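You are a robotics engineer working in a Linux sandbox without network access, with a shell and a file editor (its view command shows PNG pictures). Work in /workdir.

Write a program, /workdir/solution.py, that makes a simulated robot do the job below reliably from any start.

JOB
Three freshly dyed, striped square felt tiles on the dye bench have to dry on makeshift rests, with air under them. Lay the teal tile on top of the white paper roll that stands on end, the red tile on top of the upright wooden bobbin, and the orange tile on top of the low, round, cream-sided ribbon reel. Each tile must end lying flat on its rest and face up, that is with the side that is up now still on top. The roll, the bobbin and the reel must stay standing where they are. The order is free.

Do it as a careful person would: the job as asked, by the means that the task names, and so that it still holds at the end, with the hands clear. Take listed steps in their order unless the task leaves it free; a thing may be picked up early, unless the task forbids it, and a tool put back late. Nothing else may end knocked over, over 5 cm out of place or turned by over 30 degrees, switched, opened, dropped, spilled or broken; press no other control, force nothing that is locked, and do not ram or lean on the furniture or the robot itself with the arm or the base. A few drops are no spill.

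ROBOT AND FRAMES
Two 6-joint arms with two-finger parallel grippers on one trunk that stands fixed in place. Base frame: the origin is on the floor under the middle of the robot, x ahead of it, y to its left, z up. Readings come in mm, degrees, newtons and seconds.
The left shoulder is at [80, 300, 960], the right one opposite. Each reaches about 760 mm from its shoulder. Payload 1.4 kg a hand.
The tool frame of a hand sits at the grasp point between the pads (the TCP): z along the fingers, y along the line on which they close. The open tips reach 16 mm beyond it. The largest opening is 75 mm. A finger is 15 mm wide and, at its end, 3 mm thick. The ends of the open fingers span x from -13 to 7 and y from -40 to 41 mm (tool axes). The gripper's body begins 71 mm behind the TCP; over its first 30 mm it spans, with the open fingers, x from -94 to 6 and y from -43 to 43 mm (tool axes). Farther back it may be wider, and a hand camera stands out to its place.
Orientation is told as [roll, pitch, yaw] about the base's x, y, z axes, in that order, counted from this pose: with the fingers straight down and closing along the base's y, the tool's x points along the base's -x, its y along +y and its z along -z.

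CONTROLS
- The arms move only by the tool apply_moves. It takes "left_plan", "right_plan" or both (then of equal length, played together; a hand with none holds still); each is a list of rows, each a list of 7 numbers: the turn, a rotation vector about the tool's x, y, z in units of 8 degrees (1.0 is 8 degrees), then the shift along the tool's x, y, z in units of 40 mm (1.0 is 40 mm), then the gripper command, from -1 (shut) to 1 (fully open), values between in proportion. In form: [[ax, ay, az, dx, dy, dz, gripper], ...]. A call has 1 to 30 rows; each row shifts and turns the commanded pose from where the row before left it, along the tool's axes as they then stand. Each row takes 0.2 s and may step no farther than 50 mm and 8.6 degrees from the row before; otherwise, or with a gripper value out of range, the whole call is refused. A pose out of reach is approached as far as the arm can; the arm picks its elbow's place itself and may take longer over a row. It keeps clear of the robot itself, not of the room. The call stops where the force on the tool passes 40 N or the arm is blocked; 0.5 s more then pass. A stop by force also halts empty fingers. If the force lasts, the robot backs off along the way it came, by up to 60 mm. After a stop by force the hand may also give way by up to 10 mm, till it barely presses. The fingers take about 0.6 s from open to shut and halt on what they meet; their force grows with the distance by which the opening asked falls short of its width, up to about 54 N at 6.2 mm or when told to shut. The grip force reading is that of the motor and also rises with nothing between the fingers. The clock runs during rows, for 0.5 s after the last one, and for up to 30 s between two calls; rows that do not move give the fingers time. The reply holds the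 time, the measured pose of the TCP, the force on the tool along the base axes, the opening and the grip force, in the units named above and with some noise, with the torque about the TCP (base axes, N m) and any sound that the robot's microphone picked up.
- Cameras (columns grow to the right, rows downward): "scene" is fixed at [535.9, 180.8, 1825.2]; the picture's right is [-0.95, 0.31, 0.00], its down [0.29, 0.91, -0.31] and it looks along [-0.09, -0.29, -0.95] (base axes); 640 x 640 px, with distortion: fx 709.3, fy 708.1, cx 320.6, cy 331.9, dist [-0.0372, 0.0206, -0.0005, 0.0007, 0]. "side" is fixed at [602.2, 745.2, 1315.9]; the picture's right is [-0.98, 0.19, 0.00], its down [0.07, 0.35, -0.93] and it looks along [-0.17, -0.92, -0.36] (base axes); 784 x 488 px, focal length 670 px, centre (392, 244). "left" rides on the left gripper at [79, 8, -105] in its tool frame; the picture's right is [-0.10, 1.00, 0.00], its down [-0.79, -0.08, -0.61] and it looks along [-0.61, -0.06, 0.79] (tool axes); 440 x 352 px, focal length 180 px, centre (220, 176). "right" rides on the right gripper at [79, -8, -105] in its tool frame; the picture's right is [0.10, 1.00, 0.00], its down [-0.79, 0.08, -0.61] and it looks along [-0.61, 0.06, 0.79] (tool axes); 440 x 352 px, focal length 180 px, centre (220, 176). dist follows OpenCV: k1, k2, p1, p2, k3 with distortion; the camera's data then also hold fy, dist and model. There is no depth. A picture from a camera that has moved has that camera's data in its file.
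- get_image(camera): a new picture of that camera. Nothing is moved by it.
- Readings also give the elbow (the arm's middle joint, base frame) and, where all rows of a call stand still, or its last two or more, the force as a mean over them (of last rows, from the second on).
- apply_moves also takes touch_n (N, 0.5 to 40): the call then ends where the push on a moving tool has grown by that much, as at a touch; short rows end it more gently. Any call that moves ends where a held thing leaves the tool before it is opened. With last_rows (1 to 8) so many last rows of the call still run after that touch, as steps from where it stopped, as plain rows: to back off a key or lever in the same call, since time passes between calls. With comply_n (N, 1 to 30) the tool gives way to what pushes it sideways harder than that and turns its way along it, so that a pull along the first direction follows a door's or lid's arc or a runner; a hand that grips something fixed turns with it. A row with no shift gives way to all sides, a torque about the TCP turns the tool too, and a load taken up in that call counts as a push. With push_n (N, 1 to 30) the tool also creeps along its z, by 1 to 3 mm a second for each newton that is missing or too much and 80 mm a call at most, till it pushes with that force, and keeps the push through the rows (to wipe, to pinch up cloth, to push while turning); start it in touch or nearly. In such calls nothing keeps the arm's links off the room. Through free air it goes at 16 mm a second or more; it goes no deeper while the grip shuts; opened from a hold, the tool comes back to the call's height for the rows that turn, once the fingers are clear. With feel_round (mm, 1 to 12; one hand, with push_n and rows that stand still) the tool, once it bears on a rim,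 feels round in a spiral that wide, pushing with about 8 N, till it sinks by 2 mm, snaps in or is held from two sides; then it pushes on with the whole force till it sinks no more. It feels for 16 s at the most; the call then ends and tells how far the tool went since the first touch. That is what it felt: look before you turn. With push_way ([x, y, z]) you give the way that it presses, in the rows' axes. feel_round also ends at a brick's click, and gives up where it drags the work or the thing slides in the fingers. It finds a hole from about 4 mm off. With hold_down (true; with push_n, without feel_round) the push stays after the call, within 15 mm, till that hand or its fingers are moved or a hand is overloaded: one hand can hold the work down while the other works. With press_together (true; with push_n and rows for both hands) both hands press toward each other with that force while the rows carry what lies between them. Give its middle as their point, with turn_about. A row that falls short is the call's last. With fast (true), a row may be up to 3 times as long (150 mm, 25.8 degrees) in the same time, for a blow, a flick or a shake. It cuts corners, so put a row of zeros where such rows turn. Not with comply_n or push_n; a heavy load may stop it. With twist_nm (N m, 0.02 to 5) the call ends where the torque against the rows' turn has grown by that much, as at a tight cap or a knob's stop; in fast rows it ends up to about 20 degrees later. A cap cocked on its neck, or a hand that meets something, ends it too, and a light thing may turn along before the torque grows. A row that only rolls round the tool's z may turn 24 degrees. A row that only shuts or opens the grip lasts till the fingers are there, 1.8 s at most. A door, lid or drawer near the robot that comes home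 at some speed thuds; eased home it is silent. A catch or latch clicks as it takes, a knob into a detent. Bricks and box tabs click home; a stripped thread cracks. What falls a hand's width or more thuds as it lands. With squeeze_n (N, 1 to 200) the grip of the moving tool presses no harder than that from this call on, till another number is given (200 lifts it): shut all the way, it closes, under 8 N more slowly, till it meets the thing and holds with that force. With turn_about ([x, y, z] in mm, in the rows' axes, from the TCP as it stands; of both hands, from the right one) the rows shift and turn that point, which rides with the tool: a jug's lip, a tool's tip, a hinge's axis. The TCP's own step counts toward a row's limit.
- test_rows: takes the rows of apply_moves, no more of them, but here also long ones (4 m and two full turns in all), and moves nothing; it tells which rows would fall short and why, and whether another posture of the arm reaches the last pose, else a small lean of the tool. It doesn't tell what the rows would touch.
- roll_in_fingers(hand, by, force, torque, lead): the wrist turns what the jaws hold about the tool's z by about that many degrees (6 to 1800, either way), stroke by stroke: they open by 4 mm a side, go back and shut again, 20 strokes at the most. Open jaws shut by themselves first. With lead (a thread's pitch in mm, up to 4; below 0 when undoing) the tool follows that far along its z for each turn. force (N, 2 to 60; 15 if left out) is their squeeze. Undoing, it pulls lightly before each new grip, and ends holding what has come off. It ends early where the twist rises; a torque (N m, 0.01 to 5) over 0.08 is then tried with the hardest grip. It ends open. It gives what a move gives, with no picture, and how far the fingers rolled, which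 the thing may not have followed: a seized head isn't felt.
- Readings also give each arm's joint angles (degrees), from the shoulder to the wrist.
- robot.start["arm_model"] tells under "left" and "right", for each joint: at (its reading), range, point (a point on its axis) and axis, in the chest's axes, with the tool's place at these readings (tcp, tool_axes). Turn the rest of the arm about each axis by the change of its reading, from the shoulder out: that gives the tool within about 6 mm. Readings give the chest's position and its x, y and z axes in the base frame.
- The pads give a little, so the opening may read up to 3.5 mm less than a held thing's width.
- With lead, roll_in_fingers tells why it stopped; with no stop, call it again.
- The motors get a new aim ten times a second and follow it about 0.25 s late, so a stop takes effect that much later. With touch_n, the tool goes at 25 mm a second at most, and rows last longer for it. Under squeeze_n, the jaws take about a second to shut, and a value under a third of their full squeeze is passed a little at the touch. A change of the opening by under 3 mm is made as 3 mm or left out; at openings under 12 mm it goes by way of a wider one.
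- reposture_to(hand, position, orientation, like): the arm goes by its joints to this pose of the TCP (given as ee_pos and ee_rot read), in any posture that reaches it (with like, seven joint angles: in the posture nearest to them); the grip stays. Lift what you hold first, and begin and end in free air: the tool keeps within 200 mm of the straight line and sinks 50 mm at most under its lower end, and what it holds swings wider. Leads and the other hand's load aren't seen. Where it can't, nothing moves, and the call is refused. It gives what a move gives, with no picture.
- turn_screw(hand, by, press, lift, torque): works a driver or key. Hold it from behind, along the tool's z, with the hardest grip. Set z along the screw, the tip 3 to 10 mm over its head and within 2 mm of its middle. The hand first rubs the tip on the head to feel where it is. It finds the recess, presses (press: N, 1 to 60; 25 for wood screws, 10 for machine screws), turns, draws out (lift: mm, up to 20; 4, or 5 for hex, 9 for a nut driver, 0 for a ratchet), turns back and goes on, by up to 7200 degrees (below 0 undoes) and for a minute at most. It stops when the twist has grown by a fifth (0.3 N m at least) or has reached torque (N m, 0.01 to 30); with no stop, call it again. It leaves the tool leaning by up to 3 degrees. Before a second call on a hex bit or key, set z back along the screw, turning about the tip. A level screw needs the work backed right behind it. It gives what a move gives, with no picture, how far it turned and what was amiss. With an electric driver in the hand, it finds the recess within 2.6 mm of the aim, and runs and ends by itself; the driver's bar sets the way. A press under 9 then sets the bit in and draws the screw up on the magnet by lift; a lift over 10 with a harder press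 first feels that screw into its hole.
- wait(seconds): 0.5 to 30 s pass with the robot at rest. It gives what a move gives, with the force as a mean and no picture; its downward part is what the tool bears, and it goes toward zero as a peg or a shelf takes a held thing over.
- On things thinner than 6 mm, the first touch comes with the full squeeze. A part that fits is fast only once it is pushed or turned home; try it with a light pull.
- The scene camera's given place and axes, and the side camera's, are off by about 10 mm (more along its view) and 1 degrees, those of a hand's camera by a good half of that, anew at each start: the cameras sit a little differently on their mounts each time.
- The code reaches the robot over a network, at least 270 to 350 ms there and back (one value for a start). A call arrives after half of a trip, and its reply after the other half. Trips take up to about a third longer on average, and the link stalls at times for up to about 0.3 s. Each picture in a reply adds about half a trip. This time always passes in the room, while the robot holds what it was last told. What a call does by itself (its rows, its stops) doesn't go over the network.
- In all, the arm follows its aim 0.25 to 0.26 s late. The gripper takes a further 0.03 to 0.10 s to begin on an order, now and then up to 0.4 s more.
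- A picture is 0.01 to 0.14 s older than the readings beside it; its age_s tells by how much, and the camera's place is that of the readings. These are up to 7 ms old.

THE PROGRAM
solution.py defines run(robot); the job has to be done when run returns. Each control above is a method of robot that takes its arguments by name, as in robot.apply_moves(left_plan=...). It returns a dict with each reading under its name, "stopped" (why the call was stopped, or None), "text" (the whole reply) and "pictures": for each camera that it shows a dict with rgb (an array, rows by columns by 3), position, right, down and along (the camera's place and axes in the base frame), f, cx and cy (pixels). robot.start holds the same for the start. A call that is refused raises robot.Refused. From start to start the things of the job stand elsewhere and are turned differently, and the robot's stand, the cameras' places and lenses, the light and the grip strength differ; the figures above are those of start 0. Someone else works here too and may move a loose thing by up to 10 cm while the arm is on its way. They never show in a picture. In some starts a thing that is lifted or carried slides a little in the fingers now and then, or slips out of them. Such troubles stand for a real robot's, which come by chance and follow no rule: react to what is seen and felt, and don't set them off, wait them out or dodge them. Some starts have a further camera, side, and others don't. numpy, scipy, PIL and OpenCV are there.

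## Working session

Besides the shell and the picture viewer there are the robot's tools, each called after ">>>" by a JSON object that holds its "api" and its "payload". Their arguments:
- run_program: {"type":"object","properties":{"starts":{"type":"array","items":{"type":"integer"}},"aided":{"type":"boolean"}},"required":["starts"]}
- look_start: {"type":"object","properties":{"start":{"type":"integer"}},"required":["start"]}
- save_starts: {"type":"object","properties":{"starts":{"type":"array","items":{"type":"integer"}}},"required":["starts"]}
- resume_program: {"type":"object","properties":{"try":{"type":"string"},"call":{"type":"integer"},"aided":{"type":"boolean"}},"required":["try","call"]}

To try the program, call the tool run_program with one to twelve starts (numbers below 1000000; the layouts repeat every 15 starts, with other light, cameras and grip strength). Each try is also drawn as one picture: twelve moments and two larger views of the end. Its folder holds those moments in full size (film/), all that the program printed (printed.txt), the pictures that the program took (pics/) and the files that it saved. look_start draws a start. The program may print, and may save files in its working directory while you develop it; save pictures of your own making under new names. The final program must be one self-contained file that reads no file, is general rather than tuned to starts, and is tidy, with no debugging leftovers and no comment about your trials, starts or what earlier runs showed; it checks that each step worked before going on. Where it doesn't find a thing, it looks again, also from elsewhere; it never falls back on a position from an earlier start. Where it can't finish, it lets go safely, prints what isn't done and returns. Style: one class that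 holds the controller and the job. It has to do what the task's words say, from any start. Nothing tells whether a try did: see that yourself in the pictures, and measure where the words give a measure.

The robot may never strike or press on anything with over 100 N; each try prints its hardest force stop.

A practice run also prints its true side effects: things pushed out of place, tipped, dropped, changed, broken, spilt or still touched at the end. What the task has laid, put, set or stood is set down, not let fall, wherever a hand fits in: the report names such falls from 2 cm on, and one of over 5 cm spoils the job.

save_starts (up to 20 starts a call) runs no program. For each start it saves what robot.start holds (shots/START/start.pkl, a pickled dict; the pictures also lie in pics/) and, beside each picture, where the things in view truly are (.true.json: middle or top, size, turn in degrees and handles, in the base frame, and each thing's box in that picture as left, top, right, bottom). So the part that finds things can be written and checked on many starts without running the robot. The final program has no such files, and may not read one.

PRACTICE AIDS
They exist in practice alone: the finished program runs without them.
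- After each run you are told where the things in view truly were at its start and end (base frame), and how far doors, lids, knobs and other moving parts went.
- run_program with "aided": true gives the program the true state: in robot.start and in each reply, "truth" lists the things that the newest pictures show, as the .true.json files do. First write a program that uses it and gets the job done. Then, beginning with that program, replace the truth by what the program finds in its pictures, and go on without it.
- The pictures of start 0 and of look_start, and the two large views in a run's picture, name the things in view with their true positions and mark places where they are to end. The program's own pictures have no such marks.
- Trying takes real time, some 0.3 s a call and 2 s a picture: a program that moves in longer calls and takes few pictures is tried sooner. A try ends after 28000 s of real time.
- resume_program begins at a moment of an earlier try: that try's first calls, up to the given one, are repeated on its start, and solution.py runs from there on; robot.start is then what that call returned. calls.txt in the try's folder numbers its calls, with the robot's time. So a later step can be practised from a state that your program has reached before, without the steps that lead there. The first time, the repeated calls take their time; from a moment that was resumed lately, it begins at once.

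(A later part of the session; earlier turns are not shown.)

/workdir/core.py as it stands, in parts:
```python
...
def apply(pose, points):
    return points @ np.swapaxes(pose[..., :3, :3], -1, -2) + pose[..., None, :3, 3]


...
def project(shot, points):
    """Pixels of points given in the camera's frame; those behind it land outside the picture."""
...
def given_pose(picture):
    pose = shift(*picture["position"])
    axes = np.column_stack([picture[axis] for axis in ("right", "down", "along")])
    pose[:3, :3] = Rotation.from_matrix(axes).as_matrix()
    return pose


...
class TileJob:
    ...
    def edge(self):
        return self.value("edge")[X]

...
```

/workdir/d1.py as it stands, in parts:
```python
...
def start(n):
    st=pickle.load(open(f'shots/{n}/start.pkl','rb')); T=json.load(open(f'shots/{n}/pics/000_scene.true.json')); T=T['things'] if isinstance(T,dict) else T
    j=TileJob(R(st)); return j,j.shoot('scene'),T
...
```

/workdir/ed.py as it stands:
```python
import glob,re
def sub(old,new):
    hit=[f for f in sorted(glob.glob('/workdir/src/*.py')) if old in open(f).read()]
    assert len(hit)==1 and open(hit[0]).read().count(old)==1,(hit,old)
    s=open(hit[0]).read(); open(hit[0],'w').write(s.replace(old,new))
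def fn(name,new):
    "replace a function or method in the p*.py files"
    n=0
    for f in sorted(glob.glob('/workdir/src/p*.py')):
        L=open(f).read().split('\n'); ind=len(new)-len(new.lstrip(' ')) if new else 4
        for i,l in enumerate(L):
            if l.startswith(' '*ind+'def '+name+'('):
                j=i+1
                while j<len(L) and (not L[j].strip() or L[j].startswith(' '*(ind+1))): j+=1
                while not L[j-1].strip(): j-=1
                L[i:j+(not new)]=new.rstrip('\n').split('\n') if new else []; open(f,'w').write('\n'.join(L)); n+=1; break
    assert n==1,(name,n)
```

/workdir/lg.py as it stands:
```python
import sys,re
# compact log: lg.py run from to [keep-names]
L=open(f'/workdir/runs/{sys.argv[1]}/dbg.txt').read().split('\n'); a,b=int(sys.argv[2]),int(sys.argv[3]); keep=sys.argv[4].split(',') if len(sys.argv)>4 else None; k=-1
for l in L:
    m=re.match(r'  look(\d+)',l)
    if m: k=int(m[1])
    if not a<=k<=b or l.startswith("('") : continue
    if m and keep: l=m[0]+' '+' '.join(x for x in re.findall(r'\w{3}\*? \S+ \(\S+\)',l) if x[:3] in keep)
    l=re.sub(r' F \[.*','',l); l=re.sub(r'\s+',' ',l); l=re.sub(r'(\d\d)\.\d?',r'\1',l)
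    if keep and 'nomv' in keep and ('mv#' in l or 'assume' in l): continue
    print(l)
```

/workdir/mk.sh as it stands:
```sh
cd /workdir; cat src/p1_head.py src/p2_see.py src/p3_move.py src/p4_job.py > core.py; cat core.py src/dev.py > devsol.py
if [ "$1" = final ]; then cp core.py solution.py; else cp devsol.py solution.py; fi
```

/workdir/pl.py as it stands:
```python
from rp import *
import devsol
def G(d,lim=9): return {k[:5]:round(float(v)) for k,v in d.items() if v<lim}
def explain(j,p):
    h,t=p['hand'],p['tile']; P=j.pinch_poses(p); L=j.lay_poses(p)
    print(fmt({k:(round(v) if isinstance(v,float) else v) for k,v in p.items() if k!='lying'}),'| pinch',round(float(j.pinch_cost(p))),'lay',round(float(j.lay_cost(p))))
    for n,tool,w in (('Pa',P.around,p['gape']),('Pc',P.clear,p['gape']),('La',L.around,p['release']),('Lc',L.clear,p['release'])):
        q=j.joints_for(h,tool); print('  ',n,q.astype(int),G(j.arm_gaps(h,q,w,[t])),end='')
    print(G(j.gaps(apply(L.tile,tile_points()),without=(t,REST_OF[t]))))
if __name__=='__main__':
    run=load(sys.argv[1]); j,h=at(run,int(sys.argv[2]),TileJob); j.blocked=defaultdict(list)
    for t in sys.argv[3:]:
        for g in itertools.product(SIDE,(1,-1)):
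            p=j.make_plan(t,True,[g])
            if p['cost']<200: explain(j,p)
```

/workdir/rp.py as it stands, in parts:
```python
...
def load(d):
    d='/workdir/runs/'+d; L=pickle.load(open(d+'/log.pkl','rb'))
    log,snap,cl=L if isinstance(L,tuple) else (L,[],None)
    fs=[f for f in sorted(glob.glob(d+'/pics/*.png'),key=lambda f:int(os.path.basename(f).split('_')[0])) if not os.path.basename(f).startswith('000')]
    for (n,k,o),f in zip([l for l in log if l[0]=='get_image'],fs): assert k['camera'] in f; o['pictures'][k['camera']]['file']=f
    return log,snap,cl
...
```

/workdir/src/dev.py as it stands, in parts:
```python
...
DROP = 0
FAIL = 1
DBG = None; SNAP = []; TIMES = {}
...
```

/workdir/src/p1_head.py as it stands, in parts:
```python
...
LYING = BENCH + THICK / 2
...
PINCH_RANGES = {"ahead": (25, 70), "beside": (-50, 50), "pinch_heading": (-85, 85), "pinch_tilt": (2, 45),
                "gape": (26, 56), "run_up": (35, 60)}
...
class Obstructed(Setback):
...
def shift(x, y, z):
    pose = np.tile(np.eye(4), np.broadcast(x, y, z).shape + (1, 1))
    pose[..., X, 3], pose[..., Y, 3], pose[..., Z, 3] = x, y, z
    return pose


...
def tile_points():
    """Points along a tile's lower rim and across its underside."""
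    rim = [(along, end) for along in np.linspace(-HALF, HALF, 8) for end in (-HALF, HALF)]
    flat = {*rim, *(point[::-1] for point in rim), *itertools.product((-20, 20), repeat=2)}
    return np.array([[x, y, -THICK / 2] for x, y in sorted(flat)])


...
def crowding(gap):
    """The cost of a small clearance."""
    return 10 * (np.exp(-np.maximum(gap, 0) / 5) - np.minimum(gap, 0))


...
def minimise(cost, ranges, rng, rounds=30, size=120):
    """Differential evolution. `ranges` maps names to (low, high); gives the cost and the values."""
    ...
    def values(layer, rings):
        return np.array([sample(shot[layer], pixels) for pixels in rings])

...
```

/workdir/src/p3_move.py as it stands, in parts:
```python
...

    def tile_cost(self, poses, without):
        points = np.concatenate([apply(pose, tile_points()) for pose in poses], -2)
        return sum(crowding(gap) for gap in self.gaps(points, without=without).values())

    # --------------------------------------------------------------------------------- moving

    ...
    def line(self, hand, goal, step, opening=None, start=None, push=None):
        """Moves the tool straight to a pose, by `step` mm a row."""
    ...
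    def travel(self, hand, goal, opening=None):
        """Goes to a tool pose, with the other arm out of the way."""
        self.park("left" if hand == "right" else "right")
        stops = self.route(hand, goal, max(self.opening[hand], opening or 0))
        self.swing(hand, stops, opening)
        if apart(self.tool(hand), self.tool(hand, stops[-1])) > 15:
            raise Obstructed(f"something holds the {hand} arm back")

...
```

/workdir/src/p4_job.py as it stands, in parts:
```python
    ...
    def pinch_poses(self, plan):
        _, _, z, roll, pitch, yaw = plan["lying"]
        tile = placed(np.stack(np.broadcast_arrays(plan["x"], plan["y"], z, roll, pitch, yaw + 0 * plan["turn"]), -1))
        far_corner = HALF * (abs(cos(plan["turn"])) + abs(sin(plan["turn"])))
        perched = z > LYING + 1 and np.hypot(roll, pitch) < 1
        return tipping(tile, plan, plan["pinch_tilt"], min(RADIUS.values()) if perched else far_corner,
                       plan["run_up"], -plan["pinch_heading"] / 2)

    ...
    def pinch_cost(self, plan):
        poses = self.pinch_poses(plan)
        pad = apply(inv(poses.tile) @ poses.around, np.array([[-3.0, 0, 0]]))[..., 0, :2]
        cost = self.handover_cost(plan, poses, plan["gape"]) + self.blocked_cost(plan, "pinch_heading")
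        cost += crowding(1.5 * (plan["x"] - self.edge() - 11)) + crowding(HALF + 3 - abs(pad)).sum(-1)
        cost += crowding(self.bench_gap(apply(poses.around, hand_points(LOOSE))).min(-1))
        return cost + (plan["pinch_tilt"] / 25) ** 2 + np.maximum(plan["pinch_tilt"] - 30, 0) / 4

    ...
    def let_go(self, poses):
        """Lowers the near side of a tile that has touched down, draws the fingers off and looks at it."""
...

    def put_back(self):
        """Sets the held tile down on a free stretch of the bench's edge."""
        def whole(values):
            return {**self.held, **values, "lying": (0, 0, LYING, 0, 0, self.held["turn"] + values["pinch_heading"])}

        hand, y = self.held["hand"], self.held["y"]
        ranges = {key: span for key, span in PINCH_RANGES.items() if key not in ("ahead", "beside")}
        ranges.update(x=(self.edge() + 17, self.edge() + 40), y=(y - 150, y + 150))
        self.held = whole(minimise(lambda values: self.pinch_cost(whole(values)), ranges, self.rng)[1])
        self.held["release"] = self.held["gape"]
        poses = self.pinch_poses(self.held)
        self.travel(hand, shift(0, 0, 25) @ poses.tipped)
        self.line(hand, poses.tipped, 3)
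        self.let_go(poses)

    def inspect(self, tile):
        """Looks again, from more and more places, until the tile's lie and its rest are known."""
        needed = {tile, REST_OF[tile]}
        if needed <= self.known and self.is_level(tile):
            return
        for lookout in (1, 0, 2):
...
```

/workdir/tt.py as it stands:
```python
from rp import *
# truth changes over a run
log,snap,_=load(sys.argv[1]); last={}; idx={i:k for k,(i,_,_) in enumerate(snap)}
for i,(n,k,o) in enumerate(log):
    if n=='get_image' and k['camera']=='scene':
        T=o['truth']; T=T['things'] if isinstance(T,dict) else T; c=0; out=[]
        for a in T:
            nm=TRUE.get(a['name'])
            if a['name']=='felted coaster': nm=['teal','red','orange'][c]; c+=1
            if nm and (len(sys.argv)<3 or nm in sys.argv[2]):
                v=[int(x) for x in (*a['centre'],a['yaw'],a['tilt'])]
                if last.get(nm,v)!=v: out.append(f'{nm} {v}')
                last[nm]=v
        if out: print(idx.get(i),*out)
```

View /workdir/v/a.png

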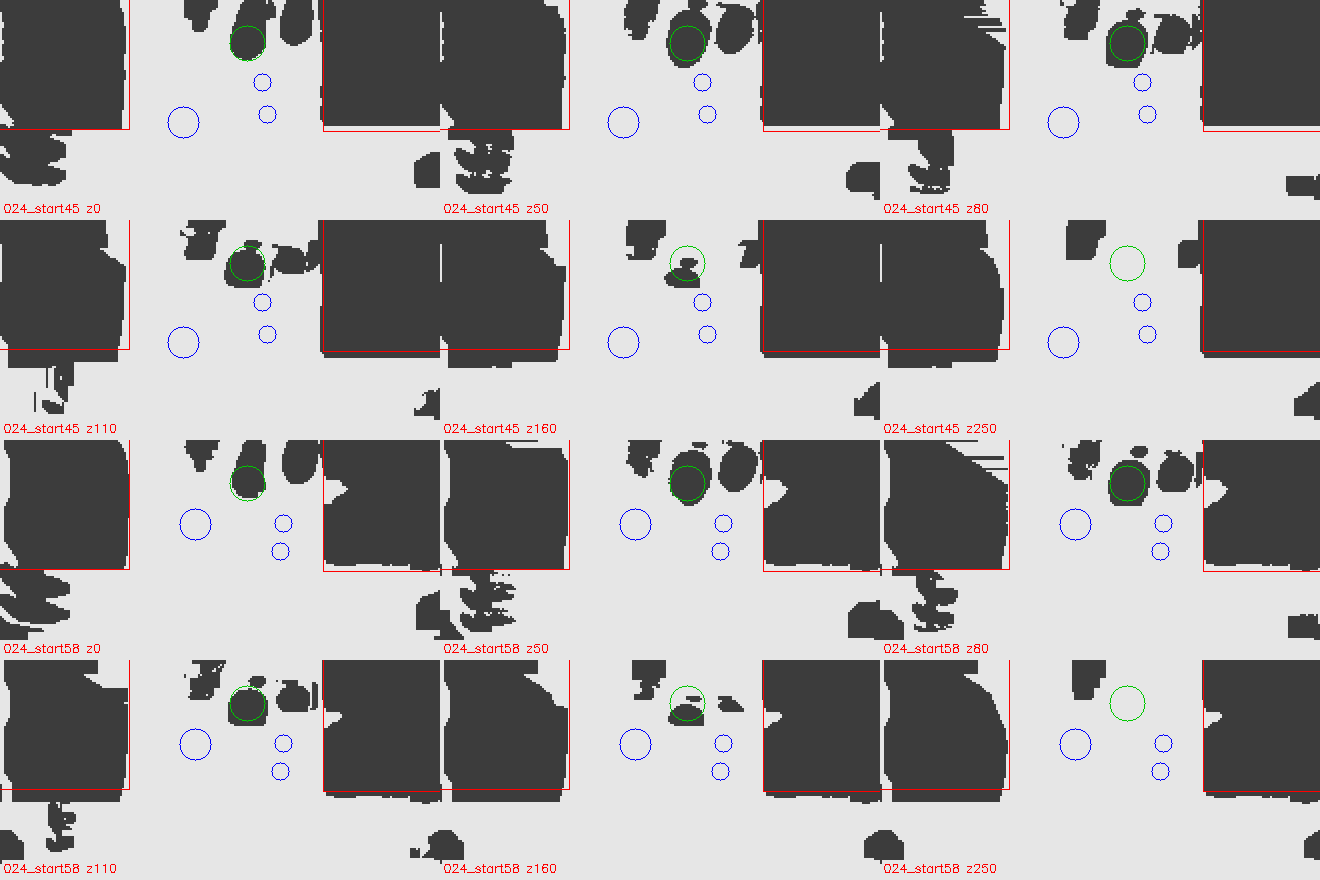

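```bash
cd /workdir && cat > x4.py <<'EOF'
from rp import *
log,snap,_=load('024_start58'); last=None; idx={i:k for k,(i,_,_) in enumerate(snap)}
for i,(n,k,o) in enumerate(log):
    if n=='get_image' and k['camera']=='scene':
        T=o['truth']; T=T['things'] if isinstance(T,dict) else T
        v=[a['centre'] for a in T if a['name']=='wool skein']; v=sorted(v)
        if v!=last: print(idx.get(i), v)
        last=v
EOF
python x4.py; sed -n 71,93p runs/024_start58/dbg.txt | cut -c1-150; ls runs | grep -E "start(0|15|30)$"; python - <<'EOF'
import cv2,numpy as np
a=cv2.imread('/workdir/start0/pics/000_side.png'); print(a.shape)
import pickle
s=pickle.load(open('/workdir/shots/0/start.pkl','rb')); im=s['pictures']['side']['rgb'][...,::-1]
from core import *
p=s['pictures']['side']; c=project(p,apply(inv(given_pose(p)),np.array([[720,-90,930.]])))[0]
a=cv2.resize(cv2.getRectSubPix(np.ascontiguousarray(im),(260,200),tuple(map(float,c))),None,fx=3,fy=3,interpolation=cv2.INTER_CUBIC)
p=s['pictures']['scene']; c=project(p,apply(inv(given_pose(p)),np.array([[720,-90,930.]])))[0]
b=cv2.resize(cv2.getRectSubPix(np.ascontiguousarray(p['rgb'][...,::-1]),(240,200),tuple(map(float,c))),None,fx=3,fy=3,interpolation=cv2.INTER_CUBIC)
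cv2.imwrite('/workdir/v/a.png',np.hstack([a,b]))
EOF
```

```text
0 [[460.0, 450.0, 900.0], [525.0, 450.0, 900.0]]
17 [[470.0, 477.0, 900.0], [525.0, 450.0, 900.0]]
24 [[472.0, 480.0, 900.0], [525.0, 450.0, 900.0]]
32 []
40 [[472.0, 480.0, 900.0], [525.0, 450.0, 900.0]]
51 []
57 [[472.0, 480.0, 900.0], [525.0, 450.0, 900.0]]
66 []
69 [[472.0, 480.0, 900.0], [525.0, 450.0, 900.0]]
SETBACK The orange tile test failure
    mv#65 r n8 to [629.2  95.3 978. ] err [ 0.5 -1.4 -5. ] w 3.5 F [0.7, 0.0, -2.3]
  look16 sr ora* 2,-2,1 (0.8) tea 2,-3 (0.8) red 1,-2 (0.6) ree 2,-2 (0.3) rol 2,-2 (0.9) bob 1,-2 (1.0) edge 381.8 (0.0) 0.9s
    mv#71 r n48 to [353.1 337.4 941.7] err [ 1.3 -0.4  1.8] w 3.5 F [-3.1, -8.9, 0.7]
    mv#72 r n10 to [353.1 337.4 916.7] err [1.8 1.1 4.4] w 3.5 F [-0.9, -2.2, 1.1]
  assume orange [408.3 368.4 883.    0.    0.  -17. ]
    mv#74 r n14 to [351.6 331.2 883. ] err [ 0.8  0.7 -1.4] w 55.9 F [0.7, 0.5, 2.1]
    mv#75 r n9 to [318.  304.5 883. ] err [-0.5  0.2 -2.6] w 55.9 F [2.6, 5.0, -2.6]
    mv#76 r n9 to [318.  304.5 923. ] err [1.7 1.5 1.4] w 55.9 F [0.2, -0.3, -2.6]
  look17 sr ora 1,-0,1 (0.9) tea 2,-3 (0.9) red 2,-3 (0.9) ree 1,-2 (0.7) rol 2,-2 (0.9) bob 1,-2 (1.0) edge 381.8 (0.0) 0.3s
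  look18 s ora 1,-1,1 (0.9) tea 2,-3 (0.9) red 2,-2 (1.0) ree 1,-2 (0.7) rol 2,-2 (0.9) bob 1,-2 (1.0) edge 381.8 (0.0) 0.2s
    mv#81 r n40 to [ 186.7 -345.5  988.5] err [0.6 1.5 0.9] w 55.9 F [3.0, 0.0, 2.0]
    mv#82 l n13 to [ 360.  240. 1120.] err [ 0.2 -0.4 -0.6] w 75.0 F [-4.5, 2.8, -4.9]
  look19 l ora 1,-3,1 (0.8) tea 2,-3 (0.0) red 2,-2 (0.9) ree 1,-2 (0.6) rol 2,-2 (0.6) bob 1,-2 (0.4) edge 382.0 (0.0) 0.4s
    mv#84 l n13 to [189.8 344.4 987.4] err [2.3 0.7 1. ] w 75.0 F [2.2, -0.6, 2.4]
    mv#85 r n13 to [ 360. -240. 1120.] err [-0.2  1.5 -3.4] w 73.9 F [-2.0, -2.2, -1.4]
  look20 r ora 1,-3,1 (0.0) tea 2,-3 (0.9) red 1,-2 (0.7) ree 2,-2 (0.6) rol 3,-2 (0.8) bob 1,-2 (0.4) edge 382.1 (0.0) 0.2s
    mv#87 r n12 to [ 187.6 -345.6  990.2] err [ 0.  -1.4 -0.3] w 73.9 F [3.2, -0.9, 2.3]
  look21 s ora 1,-2,1 (0.9) tea 2,-3 (0.9) red 2,-2 (1.0) ree 1,-2 (0.7) rol 2,-2 (0.9) bob 1,-1 (1.0) edge 382.1 (0.0) 0.2s
  assume orange [403.1 361.  897.   -5.3  11.3 -15.9]
SLANT orange [405.3 363.6 892.1  -2.    3.7 -16.4] (0.9) [([406.0, 369.0, 883.0], 0)]
PLAN orange right -1 x=407.3 y=243.6 turn=-98.3 ahead=38.0 beside=-49.2 pinch_heading=81.9 pinch_tilt=17.5 gape=42.7 run_up=54.9 lay_heading=18.7 lay_
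PLAN orange right -1 x=405.3 y=363.6 turn=-100.3 ahead=36.9 beside=-50.0 pinch_heading=83.9 pinch_tilt=14.1 gape=56.0 run_up=53.6 lay_heading=20.8 lay
002_start0
005_start0
006_start0
007_start0
008_start0
009_start0
010_start0
011_start0
012_start0
013_start0
014_start0
016_start15
017_start30
(488, 784, 3)
```

View /workdir/v/a.png

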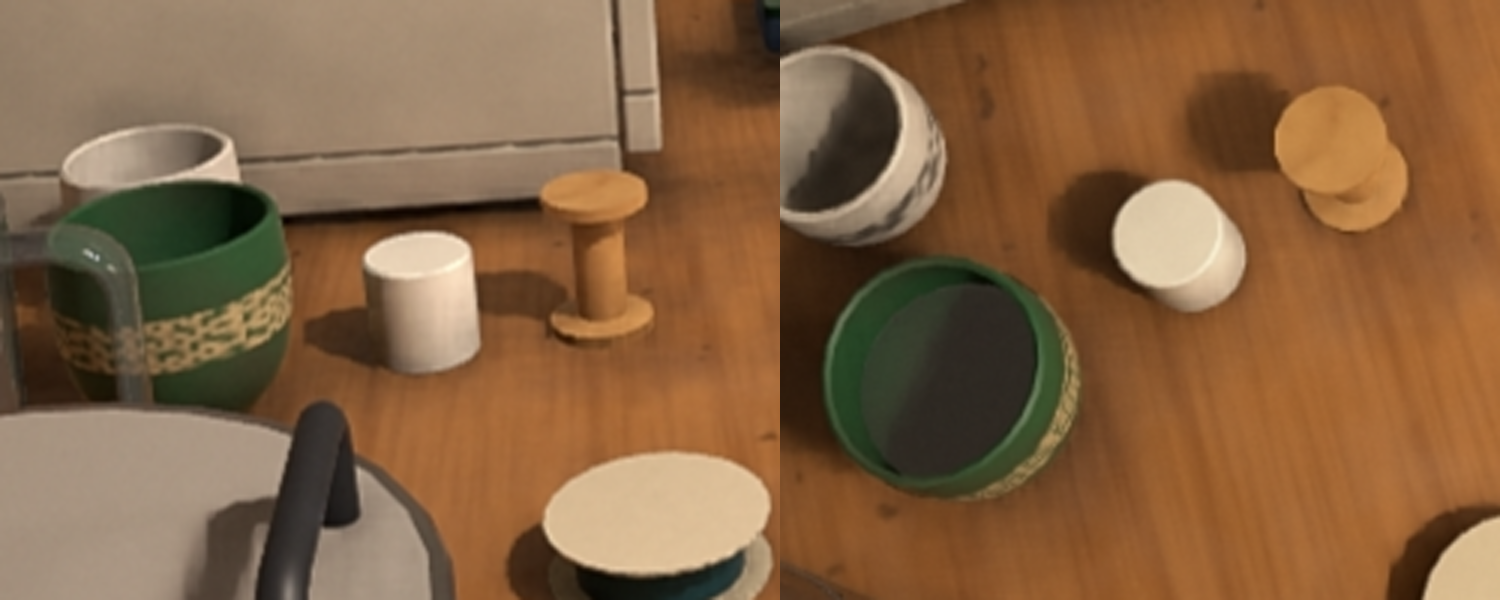

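```bash
cd /workdir && cat > e.py <<'EOF'
from ed import *
fn('tile_cost','''    def tile_cost(self, poses, without):
        gaps = self.gaps(np.concatenate([apply(pose, tile_points()) for pose in poses], -2), without=without)
        gaps["clutter"] = gaps["clutter"] / 2.5 + 5  # the map errs on the large side, and felt is soft
        return sum(crowding(gap) for gap in gaps.values())
''')
fn('put_back','''    def put_back(self):
        """Sets the held tile down on a free stretch of the bench's edge, near where it came from."""
        def whole(values):
            return {**self.held, **values, "lying": (0, 0, LYING, 0, 0, self.held["turn"] + values["pinch_heading"])}

        def cost(values):
            plan = whole(values)
            cramped = self.tile_cost([self.pinch_poses(plan).tile], ["bench"])
            return self.pinch_cost(plan) + 2 * cramped + abs(plan["y"] - y) / 60

        hand, y = self.held["hand"], self.held["y"]
        ranges = {key: span for key, span in PINCH_RANGES.items() if key not in ("ahead", "beside")}
        ranges.update(x=(self.edge() + 17, self.edge() + 40), y=(y - 150, y + 150))
        self.held = whole(minimise(cost, ranges, self.rng)[1])
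        self.held["release"] = self.held["gape"]
        poses = self.pinch_poses(self.held)
        self.travel(hand, shift(0, 0, 25) @ poses.tipped)
        self.line(hand, poses.tipped, 3)
        self.let_go(poses)
''')
EOF
python e.py && sh mk.sh && for r in 016_start15 017_start30 024_start45; do echo $r; python pl.py $r 7 teal 2>&1 | sed 's/Pa.*La/La/' | cut -c1-200; done; grep -c "" runs/016_start15/dbg.txt; python tt.py 017_start30 teal,roll,bobbin | tail -12
```

```text
016_start15
teal left 1 400 -214 76 51 34 -84 23 56 52 -61 7 2 5 36 40 36 | pinch 6 lay 30
   La [ 28  57  79 -38  56 -96] {}   Lc [ 29  47  99 -48  57 -96] {}{'clutt': -9, 'bobbi': 5}
teal left -1 402 -214 17 58 -22 -26 24 56 35 -5 12 1 5 46 -21 33 | pinch 7 lay 25
   La [ 36  54  78 -30 119  95] {}   Lc [ 38  44  98 -39 120  95] {}{'clutt': -8, 'bobbi': 5}
teal right 1 403 -214 -48 64 -10 39 30 56 43 -29 8 2 5 46 10 32 | pinch 5 lay 27
   La [ 33  51  86 -31 151 106] {}   Lc [ 38  45  97 -32 156 109] {}{'clutt': -9, 'bobbi': 5}
teal right -1 402 -214 12 55 -31 -21 27 55 50 0 8 1 6 38 -10 33 | pinch 8 lay 25
   La [ 32  51  90 -43 123 -84] {}   Lc [ 37  45 103 -49 128 -83] {}{'clutt': -8, 'bobbi': 5}
017_start30
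teal left 1 404 -129 -13 54 17 4 27 56 35 -56 9 2 4 35 28 36 | pinch 5 lay 27
   La [ 28  57  77 -34  61 -96] {}   Lc [ 28  47  97 -44  61 -96] {}{'clutt': -8, 'bobbi': 5}
teal left -1 399 -213 24 63 -22 -33 27 55 35 -5 12 3 1 45 -25 35 | pinch 9 lay 25
   La [ 37  55  78 -31 121  95] {}   Lc [ 38  45  97 -40 122  95] {}{'clutt': -8, 'bobbi': 5}
teal right 1 402 -239 -41 65 -5 32 29 55 40 -29 8 3 2 44 -50 33 | pinch 6 lay 26
   La [ 32  49  90 -34 150 105] {}   Lc [ 38  53  81 -25 156 109] {}{'clutt': -8, 'bobbi': 5}
teal right -1 400 -214 15 57 -23 -24 25 55 35 -6 14 1 2 46 -19 34 | pinch 7 lay 27
   La [ 33  50  84 -28 129 -77] {}   Lc [ 39  45  93 -30 134 -75] {}{'clutt': -10, 'bobbi': 5}
024_start45
teal left 1 404 -115 -19 53 0 11 26 56 44 -50 11 0 1 42 26 45 | pinch 6 lay 35
   La [ 29  57  74 -31  68 -95] {}   Lc [ 30  47  95 -41  68 -95] {}{'clutt': -12, 'bobbi': 3}
teal left -1 398 -285 31 68 -12 -40 28 55 44 -11 11 1 3 46 -19 44 | pinch 10 lay 33
   La [ 35  54  81 -34 113  93] {}   Lc [ 36  44 100 -43 114  93] {}{'clutt': -12, 'bobbi': 4}
teal right 1 406 -234 -43 65 -7 34 28 54 35 -27 8 1 3 43 9 41 | pinch 6 lay 34
   La [ 32  49  91 -35 149 105] {}   Lc [ 37  43 102 -36 154 108] {}{'clutt': -13, 'bobbi': 4}
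teal right -1 399 -215 20 60 -28 -28 25 56 36 1 14 1 2 46 -44 42 | pinch 9 lay 33
   La [ 32  46  92 -33 120 -80] {}   Lc [ 38  44  96 -33 126 -77] {}{'clutt': -12, 'bobbi': 4}
325
19 teal [417, -225, 883, -99, 0]
20 teal [405, -228, 883, -99, 0]
21 teal [404, -228, 883, -99, 0]
26 teal [417, -215, 937, -95, 28]
27 teal [691, -108, 978, -158, 10]
28 teal [690, -112, 950, -159, 9]
29 teal [692, -106, 933, -161, 0] roll [693, -109, 905, 24, 0]
```

```bash
cd /workdir && sed -i 's/^FAIL = 1/FAIL = 0/' src/dev.py && sh mk.sh && cat > res.py <<'EOF'
import sys,re,glob,os
for d in sorted(glob.glob(f'/workdir/runs/{sys.argv[1]}_*')): print(os.path.basename(d), os.listdir(d))
EOF
python res.py 024
```

```text
024_start45 ['dbg.txt', 'film', 'calls.txt', 'solution.py', 'printed.txt', 'pics', 'log.pkl', 'film.png']
024_start47 ['dbg.txt', 'film', 'calls.txt', 'solution.py', 'printed.txt', 'pics', 'log.pkl', 'film.png']
024_start53 ['dbg.txt', 'film', 'calls.txt', 'solution.py', 'printed.txt', 'pics', 'log.pkl', 'film.png']
024_start58 ['dbg.txt', 'film', 'calls.txt', 'solution.py', 'printed.txt', 'pics', 'log.pkl', 'film.png']
```

>>> {"api": "run_program", "payload": {"starts": [45,60,75,90,105,38], "aided": true}}

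```text
start 45: the program ran to its end; ended at 811 s after 295 calls; force stops 0; side effects: none; picture: runs/025_start45/film.png
truly, at the start (base frame, mm): felted coaster middle [450.0, -217.0, 883.0], turned -99.0 degrees; spare till roll middle [693.0, -109.0, 905.0], turned 25.0 degrees; felted coaster middle [437.0, -53.0, 883.0], turned -100.0 degrees; wooden bobbin middle [613.0, -121.0, 915.0], turned -160.0 degrees; felted coaster middle [443.0, 116.0, 883.0], turned 133.0 degrees; ribbon reel middle [594.0, 90.0, 893.0], turned -145.0 degrees; wool skein middle [460.0, 450.0, 900.0], turned 90.0 degrees; wool skein middle [525.0, 450.0, 900.0], turned 90.0 degrees; sponge middle [470.0, -550.0, 896.0]; indigo vat start key middle [606.0, 275.0, 929.0], slid to -0.0 (shut 0.0, open 6.0); dye bench undyed drawer middle [580.0, 300.0, 743.0], slid to 0.0 (shut 0.0, open 328.0); indigo vat power switch middle [605.0, 470.0, 929.0], turned to -12.0 degrees (shut -12.0, open 12.0); drying cabinet door middle [587.0, -425.0, 1093.0], turned to 0.0 degrees (shut 0.0, open 105.0); dye bench indigo drawer middle [580.0, 300.0, 618.0], slid to 0.0 (shut 0.0, open 328.0); indigo vat middle [720.0, 370.0, 965.0], turned -90.0 degrees
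truly, at the end (base frame, mm): felted coaster middle [694.0, -108.0, 933.0], turned -159.0 degrees; spare till roll middle [693.0, -109.0, 905.0], turned 24.0 degrees; felted coaster middle [612.0, -120.0, 953.0], turned -89.0 degrees; wooden bobbin middle [613.0, -121.0, 915.0], turned -160.0 degrees; felted coaster middle [592.0, 90.0, 909.0], turned 101.0 degrees; ribbon reel middle [594.0, 90.0, 893.0], turned -145.0 degrees; wool skein middle [460.0, 450.0, 900.0], turned 90.0 degrees; sponge middle [470.0, -550.0, 896.0]; wool skein middle [525.0, 450.0, 900.0], turned 90.0 degrees; drying cabinet door middle [587.0, -425.0, 1093.0], turned to 0.0 degrees (shut 0.0, open 105.0); indigo vat start key middle [606.0, 275.0, 929.0], slid to -0.0 (shut 0.0, open 6.0)
truly, parts that move: indigo vat start key slides from 0 (shut) to 6 (open) mm: -0 at the start, -0 to -0 on the way, -0 at the end; dye bench undyed drawer slides from 0 (shut) to 328 (open) mm: 0 at the start, 0 to 0 on the way, 0 at the end; indigo vat power switch turns from -12 (shut) to 12 (open) degrees: -12 at the start, -12 to -12 on the way, -12 at the end; drying cabinet door turns from 0 (shut) to 105 (open) degrees: 0 at the start, 0 to 0 on the way, 0 at the end; dye bench indigo drawer slides from 0 (shut) to 328 (open) mm: 0 at the start, 0 to 0 on the way, 0 at the end; indigo vat lid turns from 0 (shut) to 95 (open) degrees: -0 at the start, -0 to -0 on the way, -0 at the end; drying cabinet power switch turns from -12 (shut) to 12 (open) degrees: -12 at the start, -12 to -12 on the way, -12 at the end
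The teal tile: it or its rest cannot be found.
The teal tile: it or its rest cannot be found.
The teal tile: it or its rest cannot be found.
The teal tile: it or its rest cannot be found.
The teal tile: it or its rest cannot be found.
Not done: the teal tile does not lie on the roll.

start 60: the program ran to its end; ended at 360 s after 149 calls; force stops 0; side effects: none; picture: runs/025_start60/film.png
truly, at the start (base frame, mm): felted coaster middle [450.0, -217.0, 883.0], turned -99.0 degrees; spare till roll middle [693.0, -109.0, 905.0], turned 25.0 degrees; felted coaster middle [437.0, -53.0, 883.0], turned -100.0 degrees; wooden bobbin middle [613.0, -121.0, 915.0], turned -160.0 degrees; felted coaster middle [443.0, 116.0, 883.0], turned 133.0 degrees; ribbon reel middle [594.0, 90.0, 893.0], turned -145.0 degrees; wool skein middle [460.0, 450.0, 900.0], turned 90.0 degrees; wool skein middle [525.0, 450.0, 900.0], turned 90.0 degrees; sponge middle [470.0, -550.0, 896.0]; indigo vat start key middle [606.0, 275.0, 929.0], slid to -0.0 (shut 0.0, open 6.0); dye bench undyed drawer middle [580.0, 300.0, 743.0], slid to 0.0 (shut 0.0, open 328.0); indigo vat power switch middle [605.0, 470.0, 929.0], turned to -12.0 degrees (shut -12.0, open 12.0); drying cabinet door middle [587.0, -425.0, 1093.0], turned to 0.0 degrees (shut 0.0, open 105.0); dye bench indigo drawer middle [580.0, 300.0, 618.0], slid to 0.0 (shut 0.0, open 328.0); indigo vat middle [720.0, 370.0, 965.0], turned -90.0 degrees
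truly, at the end (base frame, mm): felted coaster middle [696.0, -109.0, 933.0], turned -161.0 degrees; spare till roll middle [693.0, -109.0, 905.0], turned 24.0 degrees; felted coaster middle [611.0, -121.0, 953.0], turned -91.0 degrees; wooden bobbin middle [613.0, -121.0, 915.0], turned -160.0 degrees; felted coaster middle [593.0, 91.0, 909.0], turned 132.0 degrees; ribbon reel middle [594.0, 90.0, 893.0], turned -144.0 degrees; sponge middle [470.0, -550.0, 896.0]; drying cabinet door middle [587.0, -425.0, 1093.0], turned to 0.0 degrees (shut 0.0, open 105.0); indigo vat start key middle [606.0, 275.0, 929.0], slid to -0.0 (shut 0.0, open 6.0)
truly, parts that move: indigo vat start key slides from 0 (shut) to 6 (open) mm: -0 at the start, -0 to -0 on the way, -0 at the end; dye bench undyed drawer slides from 0 (shut) to 328 (open) mm: 0 at the start, 0 to 0 on the way, 0 at the end; indigo vat power switch turns from -12 (shut) to 12 (open) degrees: -12 at the start, -12 to -12 on the way, -12 at the end; drying cabinet door turns from 0 (shut) to 105 (open) degrees: 0 at the start, 0 to 0 on the way, 0 at the end; dye bench indigo drawer slides from 0 (shut) to 328 (open) mm: 0 at the start, 0 to 0 on the way, 0 at the end; indigo vat lid turns from 0 (shut) to 95 (open) degrees: -0 at the start, -0 to -0 on the way, -0 at the end

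start 75: the program ran to its end; ended at 379 s after 164 calls; force stops 0; side effects: none; picture: runs/025_start75/film.png
truly, at the start (base frame, mm): felted coaster middle [450.0, -217.0, 883.0], turned -99.0 degrees; spare till roll middle [693.0, -109.0, 905.0], turned 25.0 degrees; felted coaster middle [437.0, -53.0, 883.0], turned -100.0 degrees; wooden bobbin middle [613.0, -121.0, 915.0], turned -160.0 degrees; felted coaster middle [443.0, 116.0, 883.0], turned 133.0 degrees; ribbon reel middle [594.0, 90.0, 893.0], turned -145.0 degrees; wool skein middle [460.0, 450.0, 900.0], turned 90.0 degrees; wool skein middle [525.0, 450.0, 900.0], turned 90.0 degrees; sponge middle [470.0, -550.0, 896.0]; indigo vat start key middle [606.0, 275.0, 929.0], slid to -0.0 (shut 0.0, open 6.0); dye bench undyed drawer middle [580.0, 300.0, 743.0], slid to 0.0 (shut 0.0, open 328.0); indigo vat power switch middle [605.0, 470.0, 929.0], turned to -12.0 degrees (shut -12.0, open 12.0); drying cabinet door middle [587.0, -425.0, 1093.0], turned to 0.0 degrees (shut 0.0, open 105.0); dye bench indigo drawer middle [580.0, 300.0, 618.0], slid to 0.0 (shut 0.0, open 328.0); indigo vat middle [720.0, 370.0, 965.0], turned -90.0 degrees
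truly, at the end (base frame, mm): felted coaster middle [693.0, -106.0, 933.0], turned -79.0 degrees; spare till roll middle [693.0, -109.0, 905.0], turned 24.0 degrees; felted coaster middle [611.0, -124.0, 953.0], turned -83.0 degrees; wooden bobbin middle [613.0, -121.0, 915.0], turned -160.0 degrees; felted coaster middle [595.0, 90.0, 909.0], turned 135.0 degrees; ribbon reel middle [594.0, 90.0, 893.0], turned -145.0 degrees; sponge middle [470.0, -550.0, 896.0]; drying cabinet door middle [587.0, -425.0, 1093.0], turned to 0.0 degrees (shut 0.0, open 105.0); indigo vat start key middle [606.0, 275.0, 929.0], slid to -0.0 (shut 0.0, open 6.0)
truly, parts that move: indigo vat start key slides from 0 (shut) to 6 (open) mm: -0 at the start, -0 to -0 on the way, -0 at the end; dye bench undyed drawer slides from 0 (shut) to 328 (open) mm: 0 at the start, 0 to 0 on the way, 0 at the end; indigo vat power switch turns from -12 (shut) to 12 (open) degrees: -12 at the start, -12 to -12 on the way, -12 at the end; drying cabinet door turns from 0 (shut) to 105 (open) degrees: 0 at the start, 0 to 0 on the way, 0 at the end; dye bench indigo drawer slides from 0 (shut) to 328 (open) mm: 0 at the start, 0 to 0 on the way, 0 at the end; indigo vat lid turns from 0 (shut) to 95 (open) degrees: -0 at the start, -0 to -0 on the way, -0 at the end

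start 90: the program ran to its end; ended at 364 s after 150 calls; force stops 0; side effects: none; picture: runs/025_start90/film.png
truly, at the start (base frame, mm): felted coaster middle [450.0, -217.0, 883.0], turned -99.0 degrees; spare till roll middle [693.0, -109.0, 905.0], turned 25.0 degrees; felted coaster middle [437.0, -53.0, 883.0], turned -100.0 degrees; wooden bobbin middle [613.0, -121.0, 915.0], turned -160.0 degrees; felted coaster middle [443.0, 116.0, 883.0], turned 133.0 degrees; ribbon reel middle [594.0, 90.0, 893.0], turned -145.0 degrees; wool skein middle [460.0, 450.0, 900.0], turned 90.0 degrees; wool skein middle [525.0, 450.0, 900.0], turned 90.0 degrees; sponge middle [470.0, -550.0, 896.0]; indigo vat start key middle [606.0, 275.0, 929.0], slid to -0.0 (shut 0.0, open 6.0); dye bench undyed drawer middle [580.0, 300.0, 743.0], slid to 0.0 (shut 0.0, open 328.0); indigo vat power switch middle [605.0, 470.0, 929.0], turned to -12.0 degrees (shut -12.0, open 12.0); drying cabinet door middle [587.0, -425.0, 1093.0], turned to 0.0 degrees (shut 0.0, open 105.0); dye bench indigo drawer middle [580.0, 300.0, 618.0], slid to 0.0 (shut 0.0, open 328.0); indigo vat middle [720.0, 370.0, 965.0], turned -90.0 degrees
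truly, at the end (base frame, mm): felted coaster middle [695.0, -105.0, 933.0], turned -170.0 degrees; spare till roll middle [693.0, -109.0, 905.0], turned 24.0 degrees; felted coaster middle [612.0, -121.0, 953.0], turned -97.0 degrees; wooden bobbin middle [613.0, -121.0, 915.0], turned -160.0 degrees; felted coaster middle [595.0, 90.0, 909.0], turned 112.0 degrees; ribbon reel middle [594.0, 90.0, 893.0], turned -145.0 degrees; wool skein middle [460.0, 450.0, 900.0], turned 90.0 degrees; sponge middle [470.0, -550.0, 896.0]; drying cabinet door middle [587.0, -425.0, 1093.0], turned to 0.0 degrees (shut 0.0, open 105.0); indigo vat start key middle [606.0, 275.0, 929.0], slid to -0.0 (shut 0.0, open 6.0)
truly, parts that move: indigo vat start key slides from 0 (shut) to 6 (open) mm: -0 at the start, -0 to -0 on the way, -0 at the end; dye bench undyed drawer slides from 0 (shut) to 328 (open) mm: 0 at the start, 0 to 0 on the way, 0 at the end; indigo vat power switch turns from -12 (shut) to 12 (open) degrees: -12 at the start, -12 to -12 on the way, -12 at the end; drying cabinet door turns from 0 (shut) to 105 (open) degrees: 0 at the start, 0 to 0 on the way, 0 at the end; dye bench indigo drawer slides from 0 (shut) to 328 (open) mm: 0 at the start, 0 to 0 on the way, 0 at the end; indigo vat lid turns from 0 (shut) to 95 (open) degrees: -0 at the start, -0 to -0 on the way, -0 at the end

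start 105: the program ran to its end; ended at 368 s after 153 calls; force stops 0; side effects: none; picture: runs/025_start105/film.png
truly, at the start (base frame, mm): felted coaster middle [450.0, -217.0, 883.0], turned -99.0 degrees; spare till roll middle [693.0, -109.0, 905.0], turned 25.0 degrees; felted coaster middle [437.0, -53.0, 883.0], turned -100.0 degrees; wooden bobbin middle [613.0, -121.0, 915.0], turned -160.0 degrees; felted coaster middle [443.0, 116.0, 883.0], turned 133.0 degrees; ribbon reel middle [594.0, 90.0, 893.0], turned -145.0 degrees; wool skein middle [460.0, 450.0, 900.0], turned 90.0 degrees; wool skein middle [525.0, 450.0, 900.0], turned 90.0 degrees; sponge middle [470.0, -550.0, 896.0]; indigo vat start key middle [606.0, 275.0, 929.0], slid to -0.0 (shut 0.0, open 6.0); dye bench undyed drawer middle [580.0, 300.0, 743.0], slid to 0.0 (shut 0.0, open 328.0); indigo vat power switch middle [605.0, 470.0, 929.0], turned to -12.0 degrees (shut -12.0, open 12.0); drying cabinet door middle [587.0, -425.0, 1093.0], turned to 0.0 degrees (shut 0.0, open 105.0); dye bench indigo drawer middle [580.0, 300.0, 618.0], slid to 0.0 (shut 0.0, open 328.0); indigo vat middle [720.0, 370.0, 965.0], turned -90.0 degrees
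truly, at the end (base frame, mm): felted coaster middle [696.0, -108.0, 933.0], turned -159.0 degrees; spare till roll middle [693.0, -109.0, 905.0], turned 25.0 degrees; felted coaster middle [612.0, -120.0, 953.0], turned -88.0 degrees; wooden bobbin middle [613.0, -121.0, 915.0], turned -160.0 degrees; felted coaster middle [592.0, 88.0, 909.0], turned 140.0 degrees; ribbon reel middle [594.0, 90.0, 893.0], turned -145.0 degrees; wool skein middle [460.0, 450.0, 900.0], turned 90.0 degrees; sponge middle [470.0, -550.0, 896.0]; wool skein middle [525.0, 450.0, 900.0], turned 90.0 degrees; drying cabinet door middle [587.0, -425.0, 1093.0], turned to 0.0 degrees (shut 0.0, open 105.0); indigo vat start key middle [606.0, 275.0, 929.0], slid to -0.0 (shut 0.0, open 6.0); indigo vat power switch middle [605.0, 470.0, 929.0], turned to -12.0 degrees (shut -12.0, open 12.0)
truly, parts that move: indigo vat start key slides from 0 (shut) to 6 (open) mm: -0 at the start, -0 to -0 on the way, -0 at the end; dye bench undyed drawer slides from 0 (shut) to 328 (open) mm: 0 at the start, 0 to 0 on the way, 0 at the end; indigo vat power switch turns from -12 (shut) to 12 (open) degrees: -12 at the start, -12 to -12 on the way, -12 at the end; drying cabinet door turns from 0 (shut) to 105 (open) degrees: 0 at the start, 0 to 0 on the way, 0 at the end; dye bench indigo drawer slides from 0 (shut) to 328 (open) mm: 0 at the start, 0 to 0 on the way, 0 at the end; indigo vat lid turns from 0 (shut) to 95 (open) degrees: -0 at the start, -0 to -0 on the way, -0 at the end; drying cabinet power switch turns from -12 (shut) to 12 (open) degrees: -12 at the start, -12 to -12 on the way, -12 at the end

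start 38: the program ran to its end; ended at 416 s after 162 calls; force stops 0; side effects: none; picture: runs/025_start38/film.png
truly, at the start (base frame, mm): felted coaster middle [439.0, -290.0, 883.0], turned -71.0 degrees; spare till roll middle [633.0, -178.0, 905.0], turned -108.0 degrees; felted coaster middle [479.0, -73.0, 883.0], turned 51.0 degrees; wooden bobbin middle [596.0, -25.0, 915.0], turned 178.0 degrees; felted coaster middle [392.0, 259.0, 883.0], turned -179.0 degrees; ribbon reel middle [641.0, 102.0, 893.0], turned 45.0 degrees; sponge middle [420.0, -550.0, 896.0]; wool skein middle [410.0, 450.0, 900.0], turned 90.0 degrees; wool skein middle [475.0, 450.0, 900.0], turned 90.0 degrees; indigo vat start key middle [556.0, 275.0, 929.0], slid to -0.0 (shut 0.0, open 6.0); dye bench undyed drawer middle [530.0, 300.0, 743.0], slid to 0.0 (shut 0.0, open 328.0); indigo vat power switch middle [555.0, 470.0, 929.0], turned to -12.0 degrees (shut -12.0, open 12.0); dye bench indigo drawer middle [530.0, 300.0, 618.0], slid to 0.0 (shut 0.0, open 328.0); drying cabinet door middle [537.0, -425.0, 1093.0], turned to 0.0 degrees (shut 0.0, open 105.0); indigo vat middle [670.0, 370.0, 965.0], turned -90.0 degrees; indigo vat lid middle [699.0, 370.0, 1057.0], turned to -0.0 degrees (shut 0.0, open 95.0)
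truly, at the end (base frame, mm): felted coaster middle [631.0, -177.0, 933.0], turned -17.0 degrees; spare till roll middle [633.0, -178.0, 905.0], turned -108.0 degrees; felted coaster middle [595.0, -25.0, 953.0], turned 79.0 degrees; wooden bobbin middle [596.0, -25.0, 915.0], turned 178.0 degrees; felted coaster middle [640.0, 103.0, 909.0], turned 124.0 degrees; ribbon reel middle [641.0, 102.0, 893.0], turned 45.0 degrees; wool skein middle [410.0, 450.0, 900.0], turned 90.0 degrees; wool skein middle [475.0, 450.0, 900.0], turned 90.0 degrees; sponge middle [420.0, -550.0, 896.0]; drying cabinet door middle [537.0, -425.0, 1093.0], turned to 0.0 degrees (shut 0.0, open 105.0); indigo vat start key middle [556.0, 275.0, 929.0], slid to -0.0 (shut 0.0, open 6.0); indigo vat power switch middle [555.0, 470.0, 929.0], turned to -12.0 degrees (shut -12.0, open 12.0); dye bench undyed drawer middle [530.0, 300.0, 743.0], slid to 0.0 (shut 0.0, open 328.0)
truly, parts that move: indigo vat start key slides from 0 (shut) to 6 (open) mm: -0 at the start, -0 to -0 on the way, -0 at the end; dye bench undyed drawer slides from 0 (shut) to 328 (open) mm: 0 at the start, 0 to 0 on the way, 0 at the end; indigo vat power switch turns from -12 (shut) to 12 (open) degrees: -12 at the start, -12 to -12 on the way, -12 at the end; dye bench indigo drawer slides from 0 (shut) to 328 (open) mm: 0 at the start, 0 to 0 on the way, 0 at the end; drying cabinet door turns from 0 (shut) to 105 (open) degrees: 0 at the start, 0 to 0 on the way, 0 at the end; indigo vat lid turns from 0 (shut) to 95 (open) degrees: -0 at the start, -0 to -0 on the way, -0 at the end
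```

```bash
cd /workdir && python lg.py 025_start45 23 36 tea,rol,bob | grep -v "mv#" | cut -c1-200
```

```text
 look23 tea* 1,2 (0.9) rol 1,2 (0.9) bob 0,2 (0.8)
 look24 tea* 1,1 (0.7) rol 1,1 (0.7) bob 0,1 (0.4)
 look25 tea* 1,1 (0.8) rol 1,1 (0.4) bob 1,1 (0.4)
 assume teal [ 695 -105 933 0. 0. -68]
 look26 tea 1,1 (0.7) rol 1,1 (0.2) bob 1,1 (0.9)
 assume teal [ 695 -106 933 0. 0. -69]
PLAN red right -1 x=403 y=-51 turn=-6.0 ahead=49 beside=38 pinch_heading=-3.9 pinch_tilt=27 gape=56 run_up=41 lay_heading=4.0 lay_tilt=2.0 off_x=-1.0 off_y=0.4 release=45 veer=-23 cost=7.2 6.7s
STROKE red right dx=17 dy=-0.1 lean=9.8 roll=2.3 cost=0.3
 look27 tea 1,1 (0.5) rol 1,1 (0.0) bob 0,1 (0.3)
 assume red [413 -51 883 0. -0. -9.8]
 look28 tea 1,1 (0.7) rol 1,1 (0.0) bob 1,1 (0.8)
 assume red [404 -51 883 0. -0. -8.9]
 look29 tea 1,1 (0.7) rol 1,1 (0.0) bob 1,1 (0.8)
 look30 tea 1,1 (0.7) rol 1,1 (0.0) bob 1,1 (0.8)
PLAN red right -1 x=404 y=-52 turn=0.2 ahead=46 beside=43 pinch_heading=-8.0 pinch_tilt=26 gape=56 run_up=44 lay_heading=-0.9 lay_tilt=2.0 off_x=-0.5 off_y=-0.3 release=45 veer=-11 cost=7.3 2.6s
 look31 tea 1,1 (0.7) rol 1,1 (0.0) bob 0,1 (0.8)
 look32 tea 1,1 (0.7) rol 1,1 (0.0) bob 0,1 (0.8)
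 assume red [46 43 0. 0. 0. -0.3]
 look33 tea 1,1 (0.7) rol 1,1 (0.0) bob -0,1 (0.8)
 look34 tea 0,1 (0.4) rol 1,1 (0.0) bob -0,1 (0.0)
 look35 tea -0,1 (0.4) rol 2,1 (0.3) bob -0,1 (0.0)
 assume red [ 612 -119 953 0. 0. 0.3]
 look36 tea -0,1 (0.4) rol 2,1 (0.0) bob -0,1 (0.0)
 assume red [ 612 -118 953 0. 0. 0.5]
```

```bash
cd /workdir && python lg.py 025_start45 37 48 tea,red | grep -v "mv#" | cut -c1-200; for s in 60 75 90 105; do grep look runs/025_start$s/dbg.txt | tail -1; done; for r in runs/017_* runs/021_*; do grep look $r/dbg.txt | tail -1 | grep -o "([01]\.[0-9])" | head -3 | tr -d '\n'; echo -n " "; done; python rp.py 025_start45 36 37
```

```text
 look37 tea -0,1 (0.4) red 0,1 (1.0)
 look38 tea -0,1 (0.0) red 1,1 (0.4)
 look39 tea -0,1 (0.0) red 0,1 (0.7)
 look40 tea 1,1 (0.4) red 0,1 (1.0)
 assume teal [ 697 -103 932 -3.9 1.1 -73]
SLANT teal [ 697 -105 933 -4.8 -0.4 -71] (0.4) [([694, -108, 933], 0)]
 look41 tea 3,3 (0.0) red 0,1 (0.0)
 look42 tea 3,2 (0.0) red 0,1 (0.6)
 look43 tea 3,2 (0.4) red 0,1 (1.0)
 assume teal [ 703 -101 942 -35 3.7 -88]
SLANT teal [708 -96 945 -22 1.3 -80] (0.4) [([694, -108, 933], 0)]
 look44 tea 15,12,12 (0.0) red 0,2 (0.3)
 look45 tea 15,12,12 (0.0) red 0,1 (0.8)
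 look46 tea 14,12,12 (0.4) red 0,1 (1.0)
 assume teal [ 720 -102 931 -24 5.8 -83]
SLANT teal [718 -99 930 -22 0.1 -79] (0.4) [([694, -108, 933], 0)]
SETBACK The teal tile it or its rest cannot be found
 look47 tea 23,8,-3 (0.4) red 0,1 (1.0)
 look48 tea 23,8,-3 (0.0) red 1,1 (0.4)
  look37 s ora -2,-1 (1.0) tea -3,1 (0.6) red -2,-0 (1.0) ree -2,-0 (0.0) rol -2,-0 (0.0) bob -2,0 (0.0) edge 378.4 (1.0) 1.0s
  look38 s ora -0,1 (1.0) tea -0,2 (0.7) red 1,2 (0.9) ree 0,2 (0.0) rol -0,1 (0.0) bob -0,2 (0.0) edge 381.1 (1.0) 1.0s
  look37 s ora -1,3 (1.0) tea -0,3 (0.6) red 0,3 (0.9) ree -0,3 (0.0) rol -0,4 (0.0) bob 0,3 (0.0) edge 379.9 (0.9) 0.9s
  look37 s ora -2,-0 (1.0) tea -3,0 (0.5) red -2,1 (0.9) ree -2,-0 (0.0) rol -1,0 (0.0) bob -2,1 (0.0) edge 378.8 (0.0) 1.2s
(0.9)(0.9)(0.9) (1.0)(1.0)(0.8) (1.0)(0.7)(0.9) (1.0)(1.0)(0.9) (1.0)(0.6)(1.0) (0.8)(0.9)(0.9) (1.0)(0.7)(0.9) (1.0)(0.7)(0.9) (0.7)(0.9)(0.9) (0.9)(0.8)(0.9) (1.0)(0.7)(1.0) (1.0)(0.6)(0.9) (0.9)(1.0)(0.9) (1.0)(0.8)(0.9) (1.0)(0.9)(0.9) (0.8)(1.0)(0.9) (0.8)(0.7)(1.0) (1.0)(0.9)(0.9) (1.0)(0.8)(0.9) (1.0)(0.7)(0.9) (0.9)(0.9)(0.9) (1.0)(0.8)(0.8)   look0 sr ora 1,1 (1.0) tea -0,1 (0.4) red 1,1 (0.9) ree 1,1 (0.0) rol 2,1 (0.0) bob -0,1 (0.0) edge 380.8 (0.0) 3.0s
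  look1 s ora 1,1 (1.0) tea -0,1 (0.4) red 0,1 (1.0) ree 1,1 (0.0) rol 2,1 (0.0) bob -0,1 (0.0) edge 380.8 (0.0) 1.2s
```

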